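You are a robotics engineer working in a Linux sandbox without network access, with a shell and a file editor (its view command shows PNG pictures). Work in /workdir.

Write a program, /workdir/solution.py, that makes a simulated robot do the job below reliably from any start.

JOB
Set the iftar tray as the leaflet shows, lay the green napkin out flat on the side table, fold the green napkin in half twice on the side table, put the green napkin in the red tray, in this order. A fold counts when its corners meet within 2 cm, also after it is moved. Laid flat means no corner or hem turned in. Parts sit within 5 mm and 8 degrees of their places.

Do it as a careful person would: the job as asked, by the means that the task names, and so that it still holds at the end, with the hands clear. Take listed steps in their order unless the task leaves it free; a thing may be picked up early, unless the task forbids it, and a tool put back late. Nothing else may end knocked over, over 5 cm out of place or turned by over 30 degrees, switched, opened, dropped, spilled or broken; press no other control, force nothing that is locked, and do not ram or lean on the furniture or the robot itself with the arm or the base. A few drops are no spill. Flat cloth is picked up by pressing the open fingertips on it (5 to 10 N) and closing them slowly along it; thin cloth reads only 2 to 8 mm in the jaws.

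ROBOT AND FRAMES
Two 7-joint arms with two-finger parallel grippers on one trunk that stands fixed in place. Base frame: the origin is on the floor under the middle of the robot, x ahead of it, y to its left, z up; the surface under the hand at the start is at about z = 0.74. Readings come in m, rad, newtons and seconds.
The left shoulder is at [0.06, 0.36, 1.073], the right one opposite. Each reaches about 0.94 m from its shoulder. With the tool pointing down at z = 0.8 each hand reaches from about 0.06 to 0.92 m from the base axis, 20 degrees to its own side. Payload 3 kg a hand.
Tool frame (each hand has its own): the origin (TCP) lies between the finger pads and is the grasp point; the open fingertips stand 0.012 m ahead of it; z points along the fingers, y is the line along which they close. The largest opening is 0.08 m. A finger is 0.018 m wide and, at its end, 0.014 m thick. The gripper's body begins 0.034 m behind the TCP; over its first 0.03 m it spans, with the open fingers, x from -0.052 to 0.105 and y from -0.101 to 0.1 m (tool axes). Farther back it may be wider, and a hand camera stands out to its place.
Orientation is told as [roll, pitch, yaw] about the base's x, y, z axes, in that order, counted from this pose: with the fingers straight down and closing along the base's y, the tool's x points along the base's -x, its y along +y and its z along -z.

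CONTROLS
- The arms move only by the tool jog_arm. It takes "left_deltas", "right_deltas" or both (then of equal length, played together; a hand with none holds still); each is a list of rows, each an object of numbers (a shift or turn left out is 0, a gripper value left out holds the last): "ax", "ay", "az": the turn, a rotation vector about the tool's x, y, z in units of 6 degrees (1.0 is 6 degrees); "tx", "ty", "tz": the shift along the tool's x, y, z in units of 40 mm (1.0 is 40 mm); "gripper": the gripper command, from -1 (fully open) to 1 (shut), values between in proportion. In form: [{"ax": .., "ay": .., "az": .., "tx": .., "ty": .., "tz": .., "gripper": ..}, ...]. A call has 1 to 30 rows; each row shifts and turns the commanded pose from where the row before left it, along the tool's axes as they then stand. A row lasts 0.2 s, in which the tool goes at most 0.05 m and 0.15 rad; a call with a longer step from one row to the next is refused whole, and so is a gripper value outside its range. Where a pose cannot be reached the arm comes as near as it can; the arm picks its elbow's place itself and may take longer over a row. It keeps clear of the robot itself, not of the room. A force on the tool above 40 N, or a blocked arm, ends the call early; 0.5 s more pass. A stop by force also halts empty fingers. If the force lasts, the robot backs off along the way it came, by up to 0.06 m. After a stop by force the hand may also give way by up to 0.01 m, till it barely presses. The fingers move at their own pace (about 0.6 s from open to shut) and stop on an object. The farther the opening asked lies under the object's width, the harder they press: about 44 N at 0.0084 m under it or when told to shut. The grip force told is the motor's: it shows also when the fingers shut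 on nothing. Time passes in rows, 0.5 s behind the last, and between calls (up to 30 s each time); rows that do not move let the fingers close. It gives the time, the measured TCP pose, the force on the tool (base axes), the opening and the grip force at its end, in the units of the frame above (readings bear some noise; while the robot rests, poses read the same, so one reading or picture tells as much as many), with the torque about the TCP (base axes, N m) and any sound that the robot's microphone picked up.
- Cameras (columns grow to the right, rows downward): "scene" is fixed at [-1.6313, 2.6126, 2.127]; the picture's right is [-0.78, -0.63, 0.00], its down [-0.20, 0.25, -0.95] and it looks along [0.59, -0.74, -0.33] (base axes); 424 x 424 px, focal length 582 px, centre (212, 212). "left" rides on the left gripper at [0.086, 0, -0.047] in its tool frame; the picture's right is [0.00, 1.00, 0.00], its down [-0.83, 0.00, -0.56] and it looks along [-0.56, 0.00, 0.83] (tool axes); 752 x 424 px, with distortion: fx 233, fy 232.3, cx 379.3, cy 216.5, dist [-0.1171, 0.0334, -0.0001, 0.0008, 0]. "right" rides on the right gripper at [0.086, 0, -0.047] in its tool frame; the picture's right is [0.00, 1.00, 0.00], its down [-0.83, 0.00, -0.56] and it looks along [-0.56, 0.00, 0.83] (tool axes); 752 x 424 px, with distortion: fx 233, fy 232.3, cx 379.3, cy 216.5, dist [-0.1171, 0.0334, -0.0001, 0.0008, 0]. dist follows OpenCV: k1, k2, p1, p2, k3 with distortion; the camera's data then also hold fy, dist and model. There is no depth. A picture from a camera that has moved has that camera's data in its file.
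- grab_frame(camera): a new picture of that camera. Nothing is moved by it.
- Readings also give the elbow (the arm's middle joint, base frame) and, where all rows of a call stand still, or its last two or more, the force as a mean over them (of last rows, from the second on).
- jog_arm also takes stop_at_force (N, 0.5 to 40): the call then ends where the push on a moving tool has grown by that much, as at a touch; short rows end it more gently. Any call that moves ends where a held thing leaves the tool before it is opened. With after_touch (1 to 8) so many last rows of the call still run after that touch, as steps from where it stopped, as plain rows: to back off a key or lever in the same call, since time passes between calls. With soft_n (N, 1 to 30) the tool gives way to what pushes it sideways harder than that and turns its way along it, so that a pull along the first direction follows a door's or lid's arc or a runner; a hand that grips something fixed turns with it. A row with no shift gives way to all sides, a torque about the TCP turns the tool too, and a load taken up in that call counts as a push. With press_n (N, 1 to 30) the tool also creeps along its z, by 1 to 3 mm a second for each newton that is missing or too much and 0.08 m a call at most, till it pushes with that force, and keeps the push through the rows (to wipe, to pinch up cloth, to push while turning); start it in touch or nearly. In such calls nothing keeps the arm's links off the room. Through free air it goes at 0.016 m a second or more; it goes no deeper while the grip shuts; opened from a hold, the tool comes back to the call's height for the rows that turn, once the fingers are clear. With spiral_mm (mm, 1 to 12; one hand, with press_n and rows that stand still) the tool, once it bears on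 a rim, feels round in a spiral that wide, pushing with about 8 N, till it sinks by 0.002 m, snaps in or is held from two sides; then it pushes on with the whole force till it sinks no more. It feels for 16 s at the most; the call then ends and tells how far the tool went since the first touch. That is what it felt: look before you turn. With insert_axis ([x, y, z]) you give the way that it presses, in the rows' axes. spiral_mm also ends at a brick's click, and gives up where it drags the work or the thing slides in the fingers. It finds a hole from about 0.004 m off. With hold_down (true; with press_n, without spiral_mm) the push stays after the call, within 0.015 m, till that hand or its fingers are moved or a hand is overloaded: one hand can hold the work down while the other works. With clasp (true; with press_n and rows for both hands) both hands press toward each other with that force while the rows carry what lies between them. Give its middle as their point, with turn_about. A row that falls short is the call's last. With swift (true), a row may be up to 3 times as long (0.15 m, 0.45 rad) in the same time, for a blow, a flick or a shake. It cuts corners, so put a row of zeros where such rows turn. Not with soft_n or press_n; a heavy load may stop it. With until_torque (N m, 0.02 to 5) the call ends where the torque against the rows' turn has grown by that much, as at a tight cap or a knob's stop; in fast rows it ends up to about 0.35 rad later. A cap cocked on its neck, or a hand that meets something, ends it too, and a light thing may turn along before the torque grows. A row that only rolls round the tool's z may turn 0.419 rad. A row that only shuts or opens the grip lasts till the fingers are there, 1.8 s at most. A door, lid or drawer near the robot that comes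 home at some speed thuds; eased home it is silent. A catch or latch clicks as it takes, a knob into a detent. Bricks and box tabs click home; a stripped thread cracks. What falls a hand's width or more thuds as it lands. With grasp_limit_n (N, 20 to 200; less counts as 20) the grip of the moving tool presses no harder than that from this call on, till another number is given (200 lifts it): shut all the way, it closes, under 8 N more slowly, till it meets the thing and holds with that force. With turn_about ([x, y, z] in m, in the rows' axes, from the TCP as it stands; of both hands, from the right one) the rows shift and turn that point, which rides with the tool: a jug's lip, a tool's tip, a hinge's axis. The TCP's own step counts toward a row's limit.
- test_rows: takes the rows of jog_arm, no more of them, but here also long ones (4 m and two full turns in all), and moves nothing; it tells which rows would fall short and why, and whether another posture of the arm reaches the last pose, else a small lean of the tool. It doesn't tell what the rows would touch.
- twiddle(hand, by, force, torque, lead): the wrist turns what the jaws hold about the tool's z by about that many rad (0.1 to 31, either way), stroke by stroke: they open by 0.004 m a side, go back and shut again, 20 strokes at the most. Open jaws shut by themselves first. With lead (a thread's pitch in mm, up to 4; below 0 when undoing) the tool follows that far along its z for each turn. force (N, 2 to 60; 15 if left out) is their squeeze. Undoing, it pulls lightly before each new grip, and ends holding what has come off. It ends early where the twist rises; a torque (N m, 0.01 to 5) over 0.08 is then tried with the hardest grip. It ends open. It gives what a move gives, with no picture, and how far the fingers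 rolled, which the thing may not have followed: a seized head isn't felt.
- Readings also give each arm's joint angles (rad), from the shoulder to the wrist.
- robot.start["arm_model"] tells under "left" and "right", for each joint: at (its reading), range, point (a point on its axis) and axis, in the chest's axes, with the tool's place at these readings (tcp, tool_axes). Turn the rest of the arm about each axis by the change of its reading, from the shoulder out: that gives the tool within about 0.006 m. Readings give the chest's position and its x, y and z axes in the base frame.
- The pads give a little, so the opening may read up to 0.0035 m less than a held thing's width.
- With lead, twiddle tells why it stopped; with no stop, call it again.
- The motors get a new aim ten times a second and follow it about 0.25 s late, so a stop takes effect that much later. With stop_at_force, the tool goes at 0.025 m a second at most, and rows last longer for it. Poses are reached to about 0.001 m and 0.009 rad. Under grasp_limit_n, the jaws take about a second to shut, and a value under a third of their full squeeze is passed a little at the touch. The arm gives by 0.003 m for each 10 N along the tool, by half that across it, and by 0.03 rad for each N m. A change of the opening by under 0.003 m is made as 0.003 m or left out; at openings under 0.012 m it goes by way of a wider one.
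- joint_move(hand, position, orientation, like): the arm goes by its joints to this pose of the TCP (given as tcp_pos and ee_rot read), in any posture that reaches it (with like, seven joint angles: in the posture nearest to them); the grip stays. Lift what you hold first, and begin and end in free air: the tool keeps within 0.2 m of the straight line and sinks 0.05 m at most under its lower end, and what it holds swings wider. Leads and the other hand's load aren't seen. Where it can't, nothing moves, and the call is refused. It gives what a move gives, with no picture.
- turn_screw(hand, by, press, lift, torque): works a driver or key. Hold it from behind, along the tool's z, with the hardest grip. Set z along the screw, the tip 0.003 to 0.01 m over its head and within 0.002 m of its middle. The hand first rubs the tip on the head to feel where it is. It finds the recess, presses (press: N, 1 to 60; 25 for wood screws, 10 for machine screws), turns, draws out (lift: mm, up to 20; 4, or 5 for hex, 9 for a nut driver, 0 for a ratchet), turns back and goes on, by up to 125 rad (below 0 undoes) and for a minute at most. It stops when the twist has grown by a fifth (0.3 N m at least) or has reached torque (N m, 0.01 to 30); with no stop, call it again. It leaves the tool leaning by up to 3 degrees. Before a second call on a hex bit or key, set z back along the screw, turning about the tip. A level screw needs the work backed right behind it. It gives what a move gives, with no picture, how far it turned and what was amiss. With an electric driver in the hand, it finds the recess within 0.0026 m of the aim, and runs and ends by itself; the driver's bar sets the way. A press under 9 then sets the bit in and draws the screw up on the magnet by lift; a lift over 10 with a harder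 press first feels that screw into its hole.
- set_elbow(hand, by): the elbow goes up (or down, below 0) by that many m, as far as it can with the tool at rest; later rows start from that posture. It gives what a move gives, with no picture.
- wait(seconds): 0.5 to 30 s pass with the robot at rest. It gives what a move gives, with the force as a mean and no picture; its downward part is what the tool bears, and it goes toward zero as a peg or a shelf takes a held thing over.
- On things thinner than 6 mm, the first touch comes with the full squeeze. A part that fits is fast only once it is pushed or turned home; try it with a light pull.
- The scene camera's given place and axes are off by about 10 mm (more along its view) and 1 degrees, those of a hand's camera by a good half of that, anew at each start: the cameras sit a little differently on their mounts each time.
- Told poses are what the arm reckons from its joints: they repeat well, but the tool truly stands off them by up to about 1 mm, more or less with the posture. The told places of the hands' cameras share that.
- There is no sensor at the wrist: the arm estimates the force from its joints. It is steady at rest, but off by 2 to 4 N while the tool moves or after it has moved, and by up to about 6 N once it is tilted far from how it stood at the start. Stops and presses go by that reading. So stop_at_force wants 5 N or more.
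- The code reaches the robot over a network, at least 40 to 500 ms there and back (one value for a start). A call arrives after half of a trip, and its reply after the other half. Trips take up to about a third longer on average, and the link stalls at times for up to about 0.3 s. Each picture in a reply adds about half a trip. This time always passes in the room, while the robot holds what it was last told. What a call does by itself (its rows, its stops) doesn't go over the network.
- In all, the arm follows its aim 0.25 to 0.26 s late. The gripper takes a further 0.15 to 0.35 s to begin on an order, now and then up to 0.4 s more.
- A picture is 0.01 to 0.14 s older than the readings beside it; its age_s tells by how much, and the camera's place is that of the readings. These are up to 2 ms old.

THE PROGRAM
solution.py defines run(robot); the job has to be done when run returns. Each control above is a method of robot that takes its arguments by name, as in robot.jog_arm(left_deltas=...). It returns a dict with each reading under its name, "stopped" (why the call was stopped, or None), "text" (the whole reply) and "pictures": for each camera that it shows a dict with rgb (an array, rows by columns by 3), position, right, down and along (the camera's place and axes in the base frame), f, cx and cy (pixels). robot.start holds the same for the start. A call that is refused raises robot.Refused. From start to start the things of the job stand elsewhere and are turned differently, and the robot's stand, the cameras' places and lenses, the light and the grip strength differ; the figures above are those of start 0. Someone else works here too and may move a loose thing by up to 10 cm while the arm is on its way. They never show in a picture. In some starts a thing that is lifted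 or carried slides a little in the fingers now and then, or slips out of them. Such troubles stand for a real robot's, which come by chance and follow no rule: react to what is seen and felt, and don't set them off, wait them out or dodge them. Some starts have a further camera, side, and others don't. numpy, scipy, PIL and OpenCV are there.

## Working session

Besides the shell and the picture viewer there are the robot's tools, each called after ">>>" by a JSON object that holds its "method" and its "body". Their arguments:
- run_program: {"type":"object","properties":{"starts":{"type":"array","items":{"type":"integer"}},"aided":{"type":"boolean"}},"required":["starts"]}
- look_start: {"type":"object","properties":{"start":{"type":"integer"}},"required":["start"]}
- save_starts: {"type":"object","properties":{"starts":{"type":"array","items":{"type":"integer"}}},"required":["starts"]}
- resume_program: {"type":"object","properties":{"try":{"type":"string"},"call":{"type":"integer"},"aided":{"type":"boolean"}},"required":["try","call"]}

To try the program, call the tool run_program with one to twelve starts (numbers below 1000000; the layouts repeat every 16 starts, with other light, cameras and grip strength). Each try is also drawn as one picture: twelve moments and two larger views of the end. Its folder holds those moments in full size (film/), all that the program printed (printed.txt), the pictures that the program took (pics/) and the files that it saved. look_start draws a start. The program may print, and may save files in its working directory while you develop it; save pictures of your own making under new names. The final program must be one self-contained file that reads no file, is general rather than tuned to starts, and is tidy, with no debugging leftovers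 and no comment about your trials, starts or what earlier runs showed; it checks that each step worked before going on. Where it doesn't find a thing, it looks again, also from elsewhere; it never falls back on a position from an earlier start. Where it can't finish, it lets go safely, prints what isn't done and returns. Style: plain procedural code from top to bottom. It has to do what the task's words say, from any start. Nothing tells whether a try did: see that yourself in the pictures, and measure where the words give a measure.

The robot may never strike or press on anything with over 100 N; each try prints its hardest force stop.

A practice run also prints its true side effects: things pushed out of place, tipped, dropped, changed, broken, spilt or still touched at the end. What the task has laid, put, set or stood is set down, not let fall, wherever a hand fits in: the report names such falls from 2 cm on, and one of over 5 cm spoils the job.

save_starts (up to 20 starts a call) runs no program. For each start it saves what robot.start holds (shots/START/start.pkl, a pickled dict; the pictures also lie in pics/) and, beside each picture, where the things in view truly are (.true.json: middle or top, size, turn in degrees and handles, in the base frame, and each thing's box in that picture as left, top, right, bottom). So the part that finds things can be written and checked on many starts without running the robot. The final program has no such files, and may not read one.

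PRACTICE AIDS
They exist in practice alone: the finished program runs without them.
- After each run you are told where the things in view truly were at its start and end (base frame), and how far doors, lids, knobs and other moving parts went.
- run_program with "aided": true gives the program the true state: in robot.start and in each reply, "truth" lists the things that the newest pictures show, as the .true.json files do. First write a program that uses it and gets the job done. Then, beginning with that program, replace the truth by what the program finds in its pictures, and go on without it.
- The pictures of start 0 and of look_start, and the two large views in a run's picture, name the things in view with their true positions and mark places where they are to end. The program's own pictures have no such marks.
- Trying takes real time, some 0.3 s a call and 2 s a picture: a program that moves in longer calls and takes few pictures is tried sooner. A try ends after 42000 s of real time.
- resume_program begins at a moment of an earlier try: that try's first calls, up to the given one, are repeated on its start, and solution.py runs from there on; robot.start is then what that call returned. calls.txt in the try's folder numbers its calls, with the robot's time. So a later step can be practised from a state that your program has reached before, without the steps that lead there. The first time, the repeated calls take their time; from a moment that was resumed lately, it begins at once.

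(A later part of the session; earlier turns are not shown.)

>>> {"method": "run_program", "body": {"starts": [132,133,134,135,136,138,139,140,141,153]}}

```text
start 132: the program ran to its end; ended at 724 s after 500 calls; force stops 0; side effects: none; picture: runs/126_start132/film.png
truly, at the start (base frame, m): red tray middle [0.424, -0.219, 0.748], turned -97.0 degrees; steel coaster middle [0.376, -0.582, 0.758], turned 56.0 degrees; tea glass middle [0.663, -0.561, 0.767], turned -85.0 degrees; glass cover middle [0.543, -0.46, 0.766], turned -90.0 degrees; date bowl middle [0.398, -0.469, 0.762], turned -90.0 degrees; date middle [0.294, -0.461, 0.759], turned -115.0 degrees; date middle [0.449, -0.606, 0.749], turned 149.0 degrees; date middle [0.479, -0.473, 0.759], turned 92.0 degrees; green napkin middle [0.398, 0.035, 0.757], its own corners [[0.36, 0.022, 0.741], [0.319, 0.079, 0.743], [0.37, 0.103, 0.759], [0.468, -0.062, 0.741]], 31% lying open; side table top [0.625, -0.265, 0.74], turned -90.0 degrees; red tray top [0.369, -0.213, 0.744], turned -97.0 degrees; wooden board middle [0.433, -0.504, 0.745], turned -90.0 degrees; iftar tray leaflet middle [0.768, -0.273, 0.873], turned -100.0 degrees
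truly, at the end (base frame, m): red tray middle [0.424, -0.219, 0.748], turned -97.0 degrees; steel coaster middle [0.515, -0.282, 0.752], turned 119.0 degrees; tea glass middle [0.514, -0.282, 0.792], turned 15.0 degrees; glass cover middle [0.514, -0.282, 0.846], turned -60.0 degrees; date bowl middle [0.524, -0.184, 0.756], turned -32.0 degrees; date middle [0.526, -0.166, 0.757], turned -7.0 degrees; date middle [0.52, -0.208, 0.758], turned 170.0 degrees; date middle [0.523, -0.185, 0.757], turned 173.0 degrees; green napkin middle [0.367, -0.207, 0.747], its own corners [[0.443, -0.141, 0.745], [0.447, -0.147, 0.745], [0.445, -0.139, 0.747], [0.443, -0.138, 0.746]], 26% lying open; side table top [0.625, -0.265, 0.74], turned -90.0 degrees; red tray top [0.369, -0.213, 0.744], turned -97.0 degrees; wooden board middle [0.433, -0.504, 0.745], turned -90.0 degrees
Done: set the tray as the leaflet shows.
Done: lay the napkin out flat.
Done: fold the napkin in half twice.
Done: put the napkin in the tray.

start 133: the program ran to its end; ended at 909 s after 627 calls; force stops 0; side effects: none; picture: runs/126_start133/film.png
truly, at the start (base frame, m): red tray middle [0.45, -0.042, 0.748], turned -88.0 degrees; steel coaster middle [0.444, -0.369, 0.758], turned -22.0 degrees; tea glass middle [0.675, -0.387, 0.784], turned 54.0 degrees; glass cover middle [0.561, -0.3, 0.766], turned -125.0 degrees; date bowl middle [0.389, -0.27, 0.762], turned -88.0 degrees; green napkin middle [0.5, 0.238, 0.756], its own corners [[0.465, 0.217, 0.741], [0.434, 0.24, 0.756], [0.456, 0.282, 0.754], [0.594, 0.204, 0.741]], 28% lying open; side table top [0.625, -0.065, 0.74], turned -90.0 degrees; red tray top [0.395, -0.045, 0.744], turned -88.0 degrees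; iftar tray leaflet middle [0.779, -0.093, 0.873], turned -102.0 degrees; wooden board middle [0.426, -0.305, 0.745], turned -88.0 degrees
truly, at the end (base frame, m): red tray middle [0.45, -0.042, 0.748], turned -88.0 degrees; steel coaster middle [0.548, -0.09, 0.752], turned -52.0 degrees; tea glass middle [0.549, -0.09, 0.792], turned 84.0 degrees; glass cover middle [0.549, -0.09, 0.846], turned -110.0 degrees; date bowl middle [0.544, 0.01, 0.756], turned -28.0 degrees; date middle [0.543, 0.028, 0.757], turned 3.0 degrees; date middle [0.544, 0.007, 0.757], turned -178.0 degrees; date middle [0.545, -0.013, 0.757], turned 3.0 degrees; green napkin middle [0.39, -0.042, 0.747], its own corners [[0.458, 0.035, 0.745], [0.457, 0.038, 0.746], [0.458, 0.036, 0.747], [0.455, 0.027, 0.745]], 27% lying open; side table top [0.625, -0.065, 0.74], turned -90.0 degrees; red tray top [0.395, -0.045, 0.744], turned -88.0 degrees; wooden board middle [0.426, -0.305, 0.745], turned -88.0 degrees
Done: set the tray as the leaflet shows.
Done: lay the napkin out flat.
Done: fold the napkin in half twice.
Done: put the napkin in the tray.

start 134: the program ran to its end; ended at 926 s after 583 calls; force stops 0; side effects: none; picture: runs/126_start134/film.png
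truly, at the start (base frame, m): red tray middle [0.49, -0.126, 0.748], turned 171.0 degrees; steel coaster middle [0.455, -0.452, 0.758], turned -90.0 degrees; tea glass middle [0.549, -0.493, 0.794], turned 101.0 degrees; glass cover middle [0.557, -0.357, 0.766], turned -63.0 degrees; date bowl middle [0.284, -0.314, 0.76], turned 87.0 degrees; date middle [0.379, -0.453, 0.759], turned -9.0 degrees; date middle [0.36, -0.513, 0.749], turned -130.0 degrees; date middle [0.284, -0.423, 0.759], turned 14.0 degrees; green napkin middle [0.407, 0.13, 0.757], its own corners [[0.372, 0.108, 0.741], [0.372, 0.176, 0.786], [0.378, 0.209, 0.741], [0.488, 0.057, 0.741]], 29% lying open; side table top [0.625, -0.165, 0.74], turned -90.0 degrees; red tray top [0.498, -0.072, 0.744], turned 171.0 degrees; iftar tray leaflet middle [0.794, -0.207, 0.873], turned -84.0 degrees; wooden board middle [0.43, -0.41, 0.745], turned -90.0 degrees
truly, at the end (base frame, m): red tray middle [0.49, -0.126, 0.748], turned 171.0 degrees; steel coaster middle [0.423, -0.214, 0.752], turned -75.0 degrees; tea glass middle [0.423, -0.215, 0.792], turned 131.0 degrees; glass cover middle [0.423, -0.216, 0.846], turned -49.0 degrees; date bowl middle [0.52, -0.228, 0.756], turned 148.0 degrees; date middle [0.52, -0.228, 0.757], turned -96.0 degrees; date middle [0.539, -0.231, 0.757], turned 83.0 degrees; date middle [0.502, -0.225, 0.757], turned -95.0 degrees; green napkin middle [0.519, -0.075, 0.747], its own corners [[0.596, -0.008, 0.746], [0.599, -0.005, 0.751], [0.599, -0.007, 0.752], [0.599, -0.021, 0.745]], 26% lying open; side table top [0.625, -0.165, 0.74], turned -90.0 degrees; red tray top [0.498, -0.072, 0.744], turned 171.0 degrees; wooden board middle [0.43, -0.41, 0.745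], turned -90.0 degrees
Done: set the tray as the leaflet shows.
Done: lay the napkin out flat.
Done: fold the napkin in half twice.
Done: put the napkin in the tray.

start 135: the program ran to its end; ended at 1485 s after 1135 calls; force stops 3, the hardest at 68 N; side effects: none; picture: runs/126_start135/film.png
truly, at the start (base frame, m): red tray middle [0.411, -0.118, 0.748], turned 91.0 degrees; steel coaster middle [0.45, -0.431, 0.758], turned -92.0 degrees; tea glass middle [0.535, -0.434, 0.794], turned -92.0 degrees; glass cover middle [0.589, -0.326, 0.763], turned -159.0 degrees; date bowl middle [0.426, -0.34, 0.762], turned 2.0 degrees; date middle [0.342, -0.369, 0.759], turned -143.0 degrees; date middle [0.386, -0.431, 0.759], turned 66.0 degrees; green napkin middle [0.437, 0.111, 0.756], its own corners [[0.398, 0.093, 0.741], [0.369, 0.162, 0.743], [0.489, 0.256, 0.741], [0.49, 0.006, 0.747]], 36% lying open; side table top [0.625, -0.165, 0.74], turned -90.0 degrees; red tray top [0.466, -0.117, 0.744], turned 91.0 degrees; wooden board middle [0.426, -0.388, 0.745], turned -92.0 degrees; iftar tray leaflet middle [0.802, -0.202, 0.873], turned -109.0 degrees
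truly, at the end (base frame, m): red tray middle [0.353, -0.126, 0.748], turned 114.0 degrees; steel coaster middle [0.211, -0.121, 0.752], turned 115.0 degrees; tea glass middle [0.21, -0.121, 0.792], turned -13.0 degrees; glass cover middle [0.21, -0.121, 0.846], turned -53.0 degrees; date bowl middle [0.276, -0.208, 0.757], turned 55.0 degrees; date middle [0.406, -0.193, 0.753], turned 17.0 degrees; date middle [0.269, -0.191, 0.757], turned -157.0 degrees; date middle [0.275, -0.208, 0.757], turned -160.0 degrees; green napkin middle [0.437, 0.11, 0.755], its own corners [[0.398, 0.093, 0.741], [0.369, 0.162, 0.743], [0.489, 0.256, 0.741], [0.491, 0.006, 0.748]], 36% lying open; side table top [0.625, -0.165, 0.74], turned -90.0 degrees; red tray top [0.403, -0.103, 0.744], turned 114.0 degrees; wooden board middle [0.426, -0.388, 0.745], turned -92.0 degrees
set_next_part broke off: the date is not where it was let go.
set_next_part broke off: the hand finds no room at the date.
set_next_part broke off: the hand finds no room to lay the date down.
set_next_part broke off: the date met something on its way down.
set_next_part broke off: the hand finds no room to lay the date down.
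set_next_part broke off: the hand finds no room to lay the date down.
set_next_part broke off: the hand finds no room at the date.
set_next_part broke off: the hand finds no room to lay the date down.
set_next_part broke off: the hand finds no room at the date.
set_next_part broke off: a move was stopped (stopped in row 17 (right hand): the force on the tool changed by as much as was asked; the commanded pose now lies on the row's line, as far along as the tool got).
set_next_part broke off: the hand finds no room at the date.
set_next_part broke off: the hand finds no room to lay the date down.
set_next_part broke off: the hand finds no room at the date.
set_next_part broke off: the seat of the date is no longer where it was.
set_next_part broke off: the bowl is no longer where it was seen.
set_next_part broke off: the hand finds no room at the bowl.
set_next_part broke off: the bowl is no longer where it was seen.
set_next_part broke off: a move was stopped (stopped in row 5 (right hand): the force on the tool passed its limit at 58 N (the readings are from after the stop); the commanded pose is now the measured one).
set_next_part broke off: the bowl is no longer where it was seen.
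set_next_part broke off: a move was stopped (stopped in row 5 (right hand): the force on the tool passed its limit at 68 N (the readings are from after the stop); the commanded pose is now the measured one).
set_next_part broke off: the bowl is no longer where it was seen.
set_next_part broke off: a move was stopped (stopped in row 6 (right hand): the force on the tool passed its limit at 48 N (the readings are from after the stop); the commanded pose is now the measured one).
set_next_part broke off: the bowl is no longer where it was seen.
set_next_part broke off: the bowl is no longer where it was seen.
NOT done: set the tray as the leaflet shows.
NOT done: lay the napkin out flat.
NOT done: fold the napkin in half twice.
NOT done: put the napkin in the tray.

start 136: the program ran to its end; ended at 680 s after 498 calls; force stops 0; side effects: none; picture: runs/126_start136/film.png
truly, at the start (base frame, m): red tray middle [0.537, -0.228, 0.748], turned 118.0 degrees; steel coaster middle [0.549, -0.602, 0.756], turned 141.0 degrees; tea glass middle [0.761, -0.572, 0.767], turned -96.0 degrees; glass cover middle [0.635, -0.462, 0.766], turned -88.0 degrees; date bowl middle [0.533, -0.478, 0.762], turned 122.0 degrees; date middle [0.435, -0.446, 0.759], turned 55.0 degrees; date middle [0.349, -0.554, 0.749], turned 52.0 degrees; date middle [0.444, -0.562, 0.759], turned 6.0 degrees; green napkin middle [0.525, -0.003, 0.755], its own corners [[0.494, -0.027, 0.741], [0.475, 0.029, 0.78], [0.474, 0.06, 0.745], [0.62, -0.059, 0.759]], 29% lying open; side table top [0.725, -0.265, 0.74], turned -90.0 degrees; red tray top [0.586, -0.202, 0.744], turned 118.0 degrees; wooden board middle [0.526, -0.51, 0.745], turned -88.0 degrees; iftar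 tray leaflet middle [0.901, -0.309, 0.873], turned -94.0 degrees
truly, at the end (base frame, m): red tray middle [0.537, -0.228, 0.748], turned 118.0 degrees; steel coaster middle [0.427, -0.229, 0.752], turned 140.0 degrees; tea glass middle [0.427, -0.229, 0.792], turned -58.0 degrees; glass cover middle [0.426, -0.229, 0.846], turned -57.0 degrees; date bowl middle [0.473, -0.313, 0.756], turned 167.0 degrees; date middle [0.465, -0.298, 0.757], turned -156.0 degrees; date middle [0.482, -0.331, 0.757], turned -154.0 degrees; date middle [0.474, -0.314, 0.757], turned 29.0 degrees; green napkin middle [0.593, -0.211, 0.748], its own corners [[0.612, -0.112, 0.745], [0.619, -0.122, 0.745], [0.609, -0.107, 0.745], [0.606, -0.108, 0.745]], 26% lying open; side table top [0.725, -0.265, 0.74], turned -90.0 degrees; red tray top [0.586, -0.202, 0.744], turned 118.0 degrees; wooden board middle [0.526, -0.51, 0.745], turned -88.0 degrees
Done: set the tray as the leaflet shows.
Done: lay the napkin out flat.
Done: fold the napkin in half twice.
Done: put the napkin in the tray.

start 138: the program ran to its end; ended at 2133 s after 1332 calls; force stops 0; side effects: none; picture: runs/126_start138/film.png
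truly, at the start (base frame, m): red tray middle [0.423, -0.036, 0.748], turned -91.0 degrees; steel coaster middle [0.408, -0.377, 0.758], turned -175.0 degrees; tea glass middle [0.661, -0.383, 0.766], turned -92.0 degrees; glass cover middle [0.599, -0.25, 0.762], turned 20.0 degrees; date bowl middle [0.398, -0.269, 0.762], turned -92.0 degrees; date middle [0.275, -0.247, 0.754], turned -30.0 degrees; date middle [0.325, -0.249, 0.759], turned -90.0 degrees; date middle [0.338, -0.371, 0.759], turned 86.0 degrees; green napkin middle [0.501, 0.245, 0.754], its own corners [[0.468, 0.23, 0.741], [0.426, 0.294, 0.745], [0.479, 0.314, 0.747], [0.552, 0.13, 0.741]], 32% lying open; side table top [0.625, -0.065, 0.74], turned -90.0 degrees; red tray top [0.368, -0.035, 0.744], turned -91.0 degrees; wooden board middle [0.432, -0.306, 0.745], turned -92.0 degrees; iftar tray leaflet middle [0.806, -0.076, 0.873], turned -82.0 degrees
truly, at the end (base frame, m): red tray middle [0.423, -0.036, 0.748], turned -91.0 degrees; steel coaster middle [0.52, -0.089, 0.752], turned 140.0 degrees; tea glass middle [0.52, -0.089, 0.792], turned 48.0 degrees; glass cover middle [0.52, -0.09, 0.846], turned 49.0 degrees; date bowl middle [0.52, 0.009, 0.756], turned -32.0 degrees; date middle [0.52, 0.028, 0.757], turned -6.0 degrees; date middle [0.52, -0.012, 0.757], turned -1.0 degrees; date middle [0.52, 0.008, 0.757], turned 179.0 degrees; green napkin middle [0.366, -0.041, 0.747], its own corners [[0.429, 0.036, 0.749], [0.429, 0.04, 0.749], [0.435, 0.04, 0.745], [0.437, 0.031, 0.745]], 27% lying open; side table top [0.625, -0.065, 0.74], turned -90.0 degrees; red tray top [0.368, -0.035, 0.744], turned -91.0 degrees; wooden board middle [0.432, -0.307, 0.745], turned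 -92.0 degrees
set_next_part broke off: a pose is out of reach.
A step with the napkin broke off: a move fell short.
Done: set the tray as the leaflet shows.
Done: lay the napkin out flat.
Done: fold the napkin in half twice.
Done: put the napkin in the tray.

start 139: the program ran to its end; ended at 1325 s after 1058 calls; force stops 0; side effects: none; picture: runs/126_start139/film.png
truly, at the start (base frame, m): red tray middle [0.449, -0.175, 0.748], turned -76.0 degrees; steel coaster middle [0.458, -0.521, 0.758], turned 47.0 degrees; tea glass middle [0.664, -0.572, 0.767], turned -109.0 degrees; glass cover middle [0.54, -0.416, 0.766], turned -90.0 degrees; date bowl middle [0.395, -0.424, 0.762], turned -90.0 degrees; date middle [0.318, -0.574, 0.749], turned 21.0 degrees; date middle [0.468, -0.438, 0.759], turned -91.0 degrees; date middle [0.37, -0.563, 0.749], turned -49.0 degrees; green napkin middle [0.503, 0.018, 0.756], its own corners [[0.466, -0.006, 0.741], [0.437, 0.068, 0.748], [0.461, 0.075, 0.761], [0.6, -0.071, 0.746]], 33% lying open; side table top [0.625, -0.215, 0.74], turned -90.0 degrees; red tray top [0.395, -0.189, 0.744], turned -76.0 degrees; iftar tray leaflet middle [0.788, -0.217, 0.873], turned -87.0 degrees; wooden board middle [0.43, -0.46, 0.745], turned -90.0 degrees
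truly, at the end (base frame, m): red tray middle [0.449, -0.175, 0.748], turned -76.0 degrees; steel coaster middle [0.556, -0.201, 0.752], turned 107.0 degrees; tea glass middle [0.555, -0.202, 0.792], turned 8.0 degrees; glass cover middle [0.556, -0.201, 0.846], turned -75.0 degrees; date bowl middle [0.531, -0.106, 0.756], turned -17.0 degrees; date middle [0.526, -0.089, 0.757], turned -168.0 degrees; date middle [0.535, -0.125, 0.757], turned 15.0 degrees; date middle [0.531, -0.106, 0.757], turned 15.0 degrees; green napkin middle [0.396, -0.186, 0.751], its own corners [[0.437, -0.094, 0.747], [0.442, -0.108, 0.745], [0.442, -0.096, 0.745], [0.434, -0.092, 0.746]], 25% lying open; side table top [0.625, -0.215, 0.74], turned -90.0 degrees; red tray top [0.395, -0.189, 0.744], turned -76.0 degrees; wooden board middle [0.43, -0.46, 0.745], turned -90.0 degrees
A step with the napkin broke off: the right hand missed the side corner.
A step with the napkin broke off: the right hand missed the side corner.
Done: set the tray as the leaflet shows.
Done: lay the napkin out flat.
Done: fold the napkin in half twice.
Done: put the napkin in the tray.

start 140: the program ran to its end; ended at 1696 s after 1304 calls; force stops 0; side effects: none; picture: runs/126_start140/film.png
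truly, at the start (base frame, m): red tray middle [0.42, -0.087, 0.748], turned -101.0 degrees; steel coaster middle [0.424, -0.436, 0.758], turned 74.0 degrees; tea glass middle [0.56, -0.419, 0.794], turned -53.0 degrees; glass cover middle [0.554, -0.305, 0.766], turned 87.0 degrees; date bowl middle [0.405, -0.323, 0.762], turned -94.0 degrees; date middle [0.483, -0.324, 0.759], turned -158.0 degrees; green napkin middle [0.44, 0.159, 0.754], its own corners [[0.402, 0.135, 0.741], [0.35, 0.181, 0.753], [0.462, 0.316, 0.741], [0.506, 0.059, 0.741]], 38% lying open; side table top [0.625, -0.115, 0.74], turned -90.0 degrees; red tray top [0.366, -0.076, 0.744], turned -101.0 degrees; iftar tray leaflet middle [0.79, -0.14, 0.873], turned -80.0 degrees; wooden board middle [0.438, -0.361, 0.745], turned -94.0 degrees
truly, at the end (base frame, m): red tray middle [0.42, -0.087, 0.748], turned -101.0 degrees; steel coaster middle [0.506, -0.156, 0.752], turned 149.0 degrees; tea glass middle [0.506, -0.155, 0.792], turned -23.0 degrees; glass cover middle [0.505, -0.155, 0.846], turned 103.0 degrees; date bowl middle [0.524, -0.06, 0.756], turned -35.0 degrees; date middle [0.52, -0.079, 0.757], turned 169.0 degrees; date middle [0.524, -0.06, 0.757], turned 174.0 degrees; date middle [0.528, -0.042, 0.757], turned -7.0 degrees; green napkin middle [0.367, -0.081, 0.747], its own corners [[0.446, -0.019, 0.748], [0.446, -0.014, 0.747], [0.452, -0.017, 0.746], [0.449, -0.025, 0.745]], 27% lying open; side table top [0.625, -0.115, 0.74], turned -90.0 degrees; red tray top [0.366, -0.076, 0.744], turned -101.0 degrees; wooden board middle [0.438, -0.361, 0.745], turned -94.0 degrees
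set_next_part broke off: the date is no longer where it was seen.
move broke off: a pose is out of reach.
Done: set the tray as the leaflet shows.
Done: lay the napkin out flat.
Done: fold the napkin in half twice.
Done: put the napkin in the tray.

start 141: the program ran to its end; ended at 1057 s after 757 calls; force stops 0; side effects: none; picture: runs/126_start141/film.png
truly, at the start (base frame, m): red tray middle [0.542, -0.252, 0.748], turned -103.0 degrees; steel coaster middle [0.549, -0.569, 0.758], turned 94.0 degrees; tea glass middle [0.775, -0.566, 0.767], turned -96.0 degrees; glass cover middle [0.655, -0.454, 0.766], turned 57.0 degrees; date bowl middle [0.495, -0.474, 0.762], turned -90.0 degrees; date middle [0.395, -0.453, 0.759], turned 132.0 degrees; date middle [0.457, -0.583, 0.759], turned -96.0 degrees; date middle [0.405, -0.591, 0.759], turned -169.0 degrees; green napkin middle [0.573, -0.024, 0.754], its own corners [[0.533, -0.035, 0.741], [0.499, 0.035, 0.75], [0.552, 0.049, 0.742], [0.637, -0.142, 0.741]], 33% lying open; side table top [0.725, -0.265, 0.74], turned -90.0 degrees; red tray top [0.489, -0.239, 0.744], turned -103.0 degrees; wooden board middle [0.53, -0.51, 0.745], turned -90.0 degrees; iftar tray leaflet middle [0.88, -0.309, 0.873], turned -89.0 degrees
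truly, at the end (base frame, m): red tray middle [0.542, -0.252, 0.748], turned -103.0 degrees; steel coaster middle [0.625, -0.325, 0.752], turned 138.0 degrees; tea glass middle [0.624, -0.325, 0.792], turned -42.0 degrees; glass cover middle [0.624, -0.326, 0.846], turned 57.0 degrees; date bowl middle [0.647, -0.227, 0.756], turned -73.0 degrees; date middle [0.647, -0.228, 0.757], turned -13.0 degrees; date middle [0.642, -0.246, 0.757], turned -17.0 degrees; green napkin middle [0.488, -0.241, 0.747], its own corners [[0.572, -0.184, 0.745], [0.573, -0.19, 0.745], [0.573, -0.184, 0.747], [0.572, -0.182, 0.747]], 27% lying open; side table top [0.725, -0.265, 0.74], turned -90.0 degrees; red tray top [0.489, -0.239, 0.744], turned -103.0 degrees; wooden board middle [0.53, -0.51, 0.745], turned -90.0 degrees
set_next_part broke off: a move was stopped (stopped in row 7 (right hand): the held thing left the tool; the commanded pose is now the measured one).
set_next_part broke off: the date is no longer where it was seen.
A step with the napkin broke off: the pinch took no cloth.
Done: set the tray as the leaflet shows.
Done: lay the napkin out flat.
Done: fold the napkin in half twice.
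Done: put the napkin in the tray.

start 153: the program ran to its end; ended at 700 s after 480 calls; force stops 0; side effects: none; picture: runs/126_start153/film.png
truly, at the start (base frame, m): red tray middle [0.464, 0.047, 0.748], turned -85.0 degrees; steel coaster middle [0.437, -0.306, 0.755], turned 102.0 degrees; tea glass middle [0.65, -0.343, 0.767], turned 63.0 degrees; glass cover middle [0.593, -0.177, 0.763], turned 58.0 degrees; date bowl middle [0.325, -0.202, 0.762], turned 91.0 degrees; date middle [0.484, -0.164, 0.759], turned -14.0 degrees; date middle [0.285, -0.126, 0.759], turned 85.0 degrees; date middle [0.295, -0.326, 0.749], turned -22.0 degrees; green napkin middle [0.424, 0.277, 0.756], its own corners [[0.399, 0.245, 0.741], [0.338, 0.263, 0.75], [0.368, 0.312, 0.744], [0.532, 0.223, 0.741]], 30% lying open; side table top [0.625, 0.035, 0.74], turned -90.0 degrees; red tray top [0.409, 0.042, 0.744], turned -85.0 degrees; wooden board middle [0.43, -0.21, 0.745], turned -90.0 degrees; iftar tray leaflet middle [0.795, -0.025, 0.873], turned -88.0 degrees
truly, at the end (base frame, m): red tray middle [0.464, 0.047, 0.748], turned -85.0 degrees; steel coaster middle [0.565, 0.003, 0.752], turned 87.0 degrees; tea glass middle [0.565, 0.002, 0.792], turned 120.0 degrees; glass cover middle [0.565, 0.001, 0.846], turned 87.0 degrees; date bowl middle [0.556, 0.101, 0.756], turned 150.0 degrees; date middle [0.555, 0.1, 0.757], turned 3.0 degrees; date middle [0.558, 0.082, 0.757], turned -175.0 degrees; date middle [0.555, 0.12, 0.757], turned -175.0 degrees; green napkin middle [0.41, 0.041, 0.747], its own corners [[0.467, 0.122, 0.748], [0.473, 0.117, 0.745], [0.473, 0.127, 0.745], [0.469, 0.127, 0.746]], 27% lying open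; side table top [0.625, 0.035, 0.74], turned -90.0 degrees; red tray top [0.409, 0.042, 0.744], turned -85.0 degrees; wooden board middle [0.43, -0.21, 0.745], turned -90.0 degrees
Done: set the tray as the leaflet shows.
Done: lay the napkin out flat.
Done: fold the napkin in half twice.
Done: put the napkin in the tray.
```

```bash
cd /workdir; ls; ls runs | tail -12; cmp solution.py final_v4.py; wc solution.py; cat runs/126_start135/printed.txt
```

```text
__pycache__
ak.py
ba.py
build.sh
cands.pkl
crop.py
dates.pkl
dev.py
ed.py
exp
fake.py
fake2.py
feats.pkl
final_v1.py
final_v2.py
final_v3.py
final_v4.py
kin.py
last3.pkl
lg.sh
mont.py
naps.py
nl.sh
p1.py
p2.py
pics
plain.py
res.pkl
runs
sc.py
sheet.py
shots
sl.sh
solution.py
src
start0
t10.py
t11.py
t12.py
t13.py
t14.py
t15.py
t16.py
t2.py
t20.py
t21.py
t22.py
t23.py
t24.py
t25.py
t26.py
t27.py
t28.py
t29.py
t3.py
t30.py
t31.py
t32.py
t33.py
t34.py
t35.py
t36.py
t37.py
t38.py
t39.py
t4.py
t40.py
t41.py
t42.py
t43.py
t44.py
t45.py
t46.py
t47.py
t48.py
t49.py
t5.py
t50.py
t51.py
t52.py
t53.py
t54.py
t55.py
t56.py
t57.py
t58.py
t59.py
t6.py
t60.py
t61.py
t62.py
t63.py
t64.py
t65.py
t66.py
t67.py
t68.py
t69.py
t7.py
t70.py
t71.py
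t72.py
t73.py
t74.py
t8.py
t9.py
tab.py
v
variants.txt
wd.py
z2.py
zoom.py
125_start129
125_start137
126_start132
126_start133
126_start134
126_start135
126_start136
126_start138
126_start139
126_start140
126_start141
126_start153
  2272  14792 115469 solution.py
set_next_part broke off: the date is not where it was let go.
set_next_part broke off: the hand finds no room at the date.
set_next_part broke off: the hand finds no room to lay the date down.
set_next_part broke off: the date met something on its way down.
set_next_part broke off: the hand finds no room to lay the date down.
set_next_part broke off: the hand finds no room to lay the date down.
set_next_part broke off: the hand finds no room at the date.
set_next_part broke off: the hand finds no room to lay the date down.
set_next_part broke off: the hand finds no room at the date.
set_next_part broke off: a move was stopped (stopped in row 17 (right hand): the force on the tool changed by as much as was asked; the commanded pose now lies on the row's line, as far along as the tool got).
set_next_part broke off: the hand finds no room at the date.
set_next_part broke off: the hand finds no room to lay the date down.
set_next_part broke off: the hand finds no room at the date.
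set_next_part broke off: the seat of the date is no longer where it was.
set_next_part broke off: the bowl is no longer where it was seen.
set_next_part broke off: the hand finds no room at the bowl.
set_next_part broke off: the bowl is no longer where it was seen.
set_next_part broke off: a move was stopped (stopped in row 5 (right hand): the force on the tool passed its limit at 58 N (the readings are from after the stop); the commanded pose is now the measured one).
set_next_part broke off: the bowl is no longer where it was seen.
set_next_part broke off: a move was stopped (stopped in row 5 (right hand): the force on the tool passed its limit at 68 N (the readings are from after the stop); the commanded pose is now the measured one).
set_next_part broke off: the bowl is no longer where it was seen.
set_next_part broke off: a move was stopped (stopped in row 6 (right hand): the force on the tool passed its limit at 48 N (the readings are from after the stop); the commanded pose is now the measured one).
set_next_part broke off: the bowl is no longer where it was seen.
set_next_part broke off: the bowl is no longer where it was seen.
NOT done: set the tray as the leaflet shows.
NOT done: lay the napkin out flat.
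NOT done: fold the napkin in half twice.
NOT done: put the napkin in the tray.
```

View /workdir/runs/126_start135/film.png

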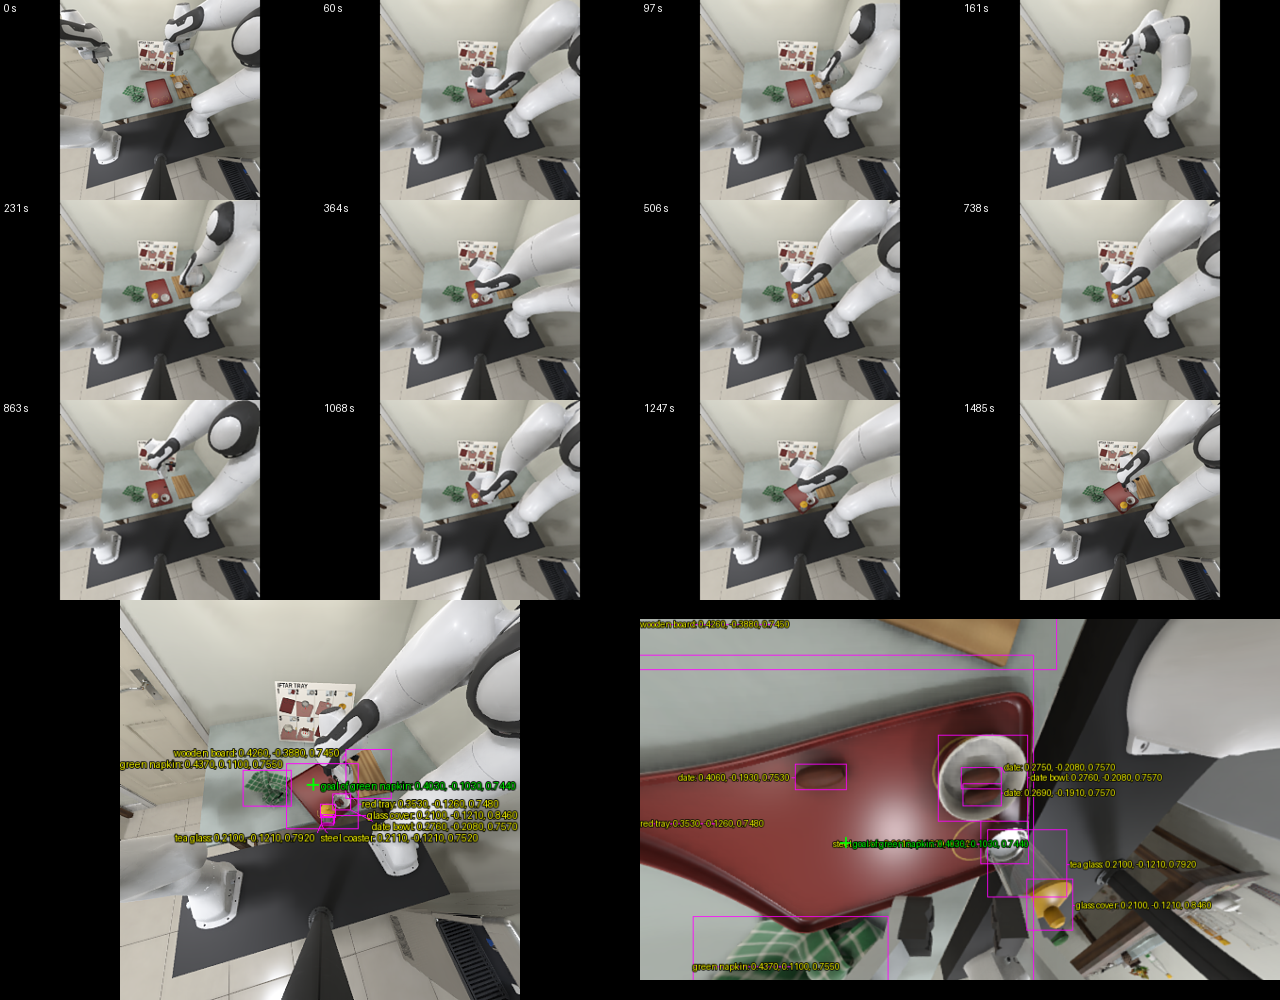

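```bash
cd /workdir; ls runs/126_start135 runs/126_start132; ls runs/126_start135/pics | wc -l; awk '{print substr($0,1,170)}' runs/126_start135/calls.txt | sed -n '1,5p'; wc -l runs/126_start135/calls.txt; ls runs/126_start141/film; ls runs/126_start141/pics | tail -8; wc -l src/*.py
```

```text
runs/126_start132:
calls.txt
film
film.png
pics
printed.txt
solution.py

runs/126_start135:
calls.txt
film
film.png
pics
printed.txt
solution.py
402
1 0.1 s test_rows
2 2.0 s jog_arm
3 2.2 s test_rows
4 4.0 s jog_arm
5 4.3 s grab_frame
1135 runs/126_start135/calls.txt
00_0s.png
01_41s.png
02_85s.png
03_126s.png
04_180s.png
05_251s.png
06_320s.png
07_449s.png
08_630s.png
09_781s.png
10_918s.png
11_1057s.png
747_right.json
747_right.png
776_left.json
776_left.png
779_left.json
779_left.png
809_right.json
809_right.png
   218 src/a_motion.py
    91 src/b_camera.py
   124 src/c_tray.py
   285 src/d_room.py
   313 src/e_parts.py
   480 src/f_setting.py
   164 src/h_napkin.py
   139 src/i_air.py
   439 src/j_cloth.py
    19 src/k_run.py
  2272 total
```

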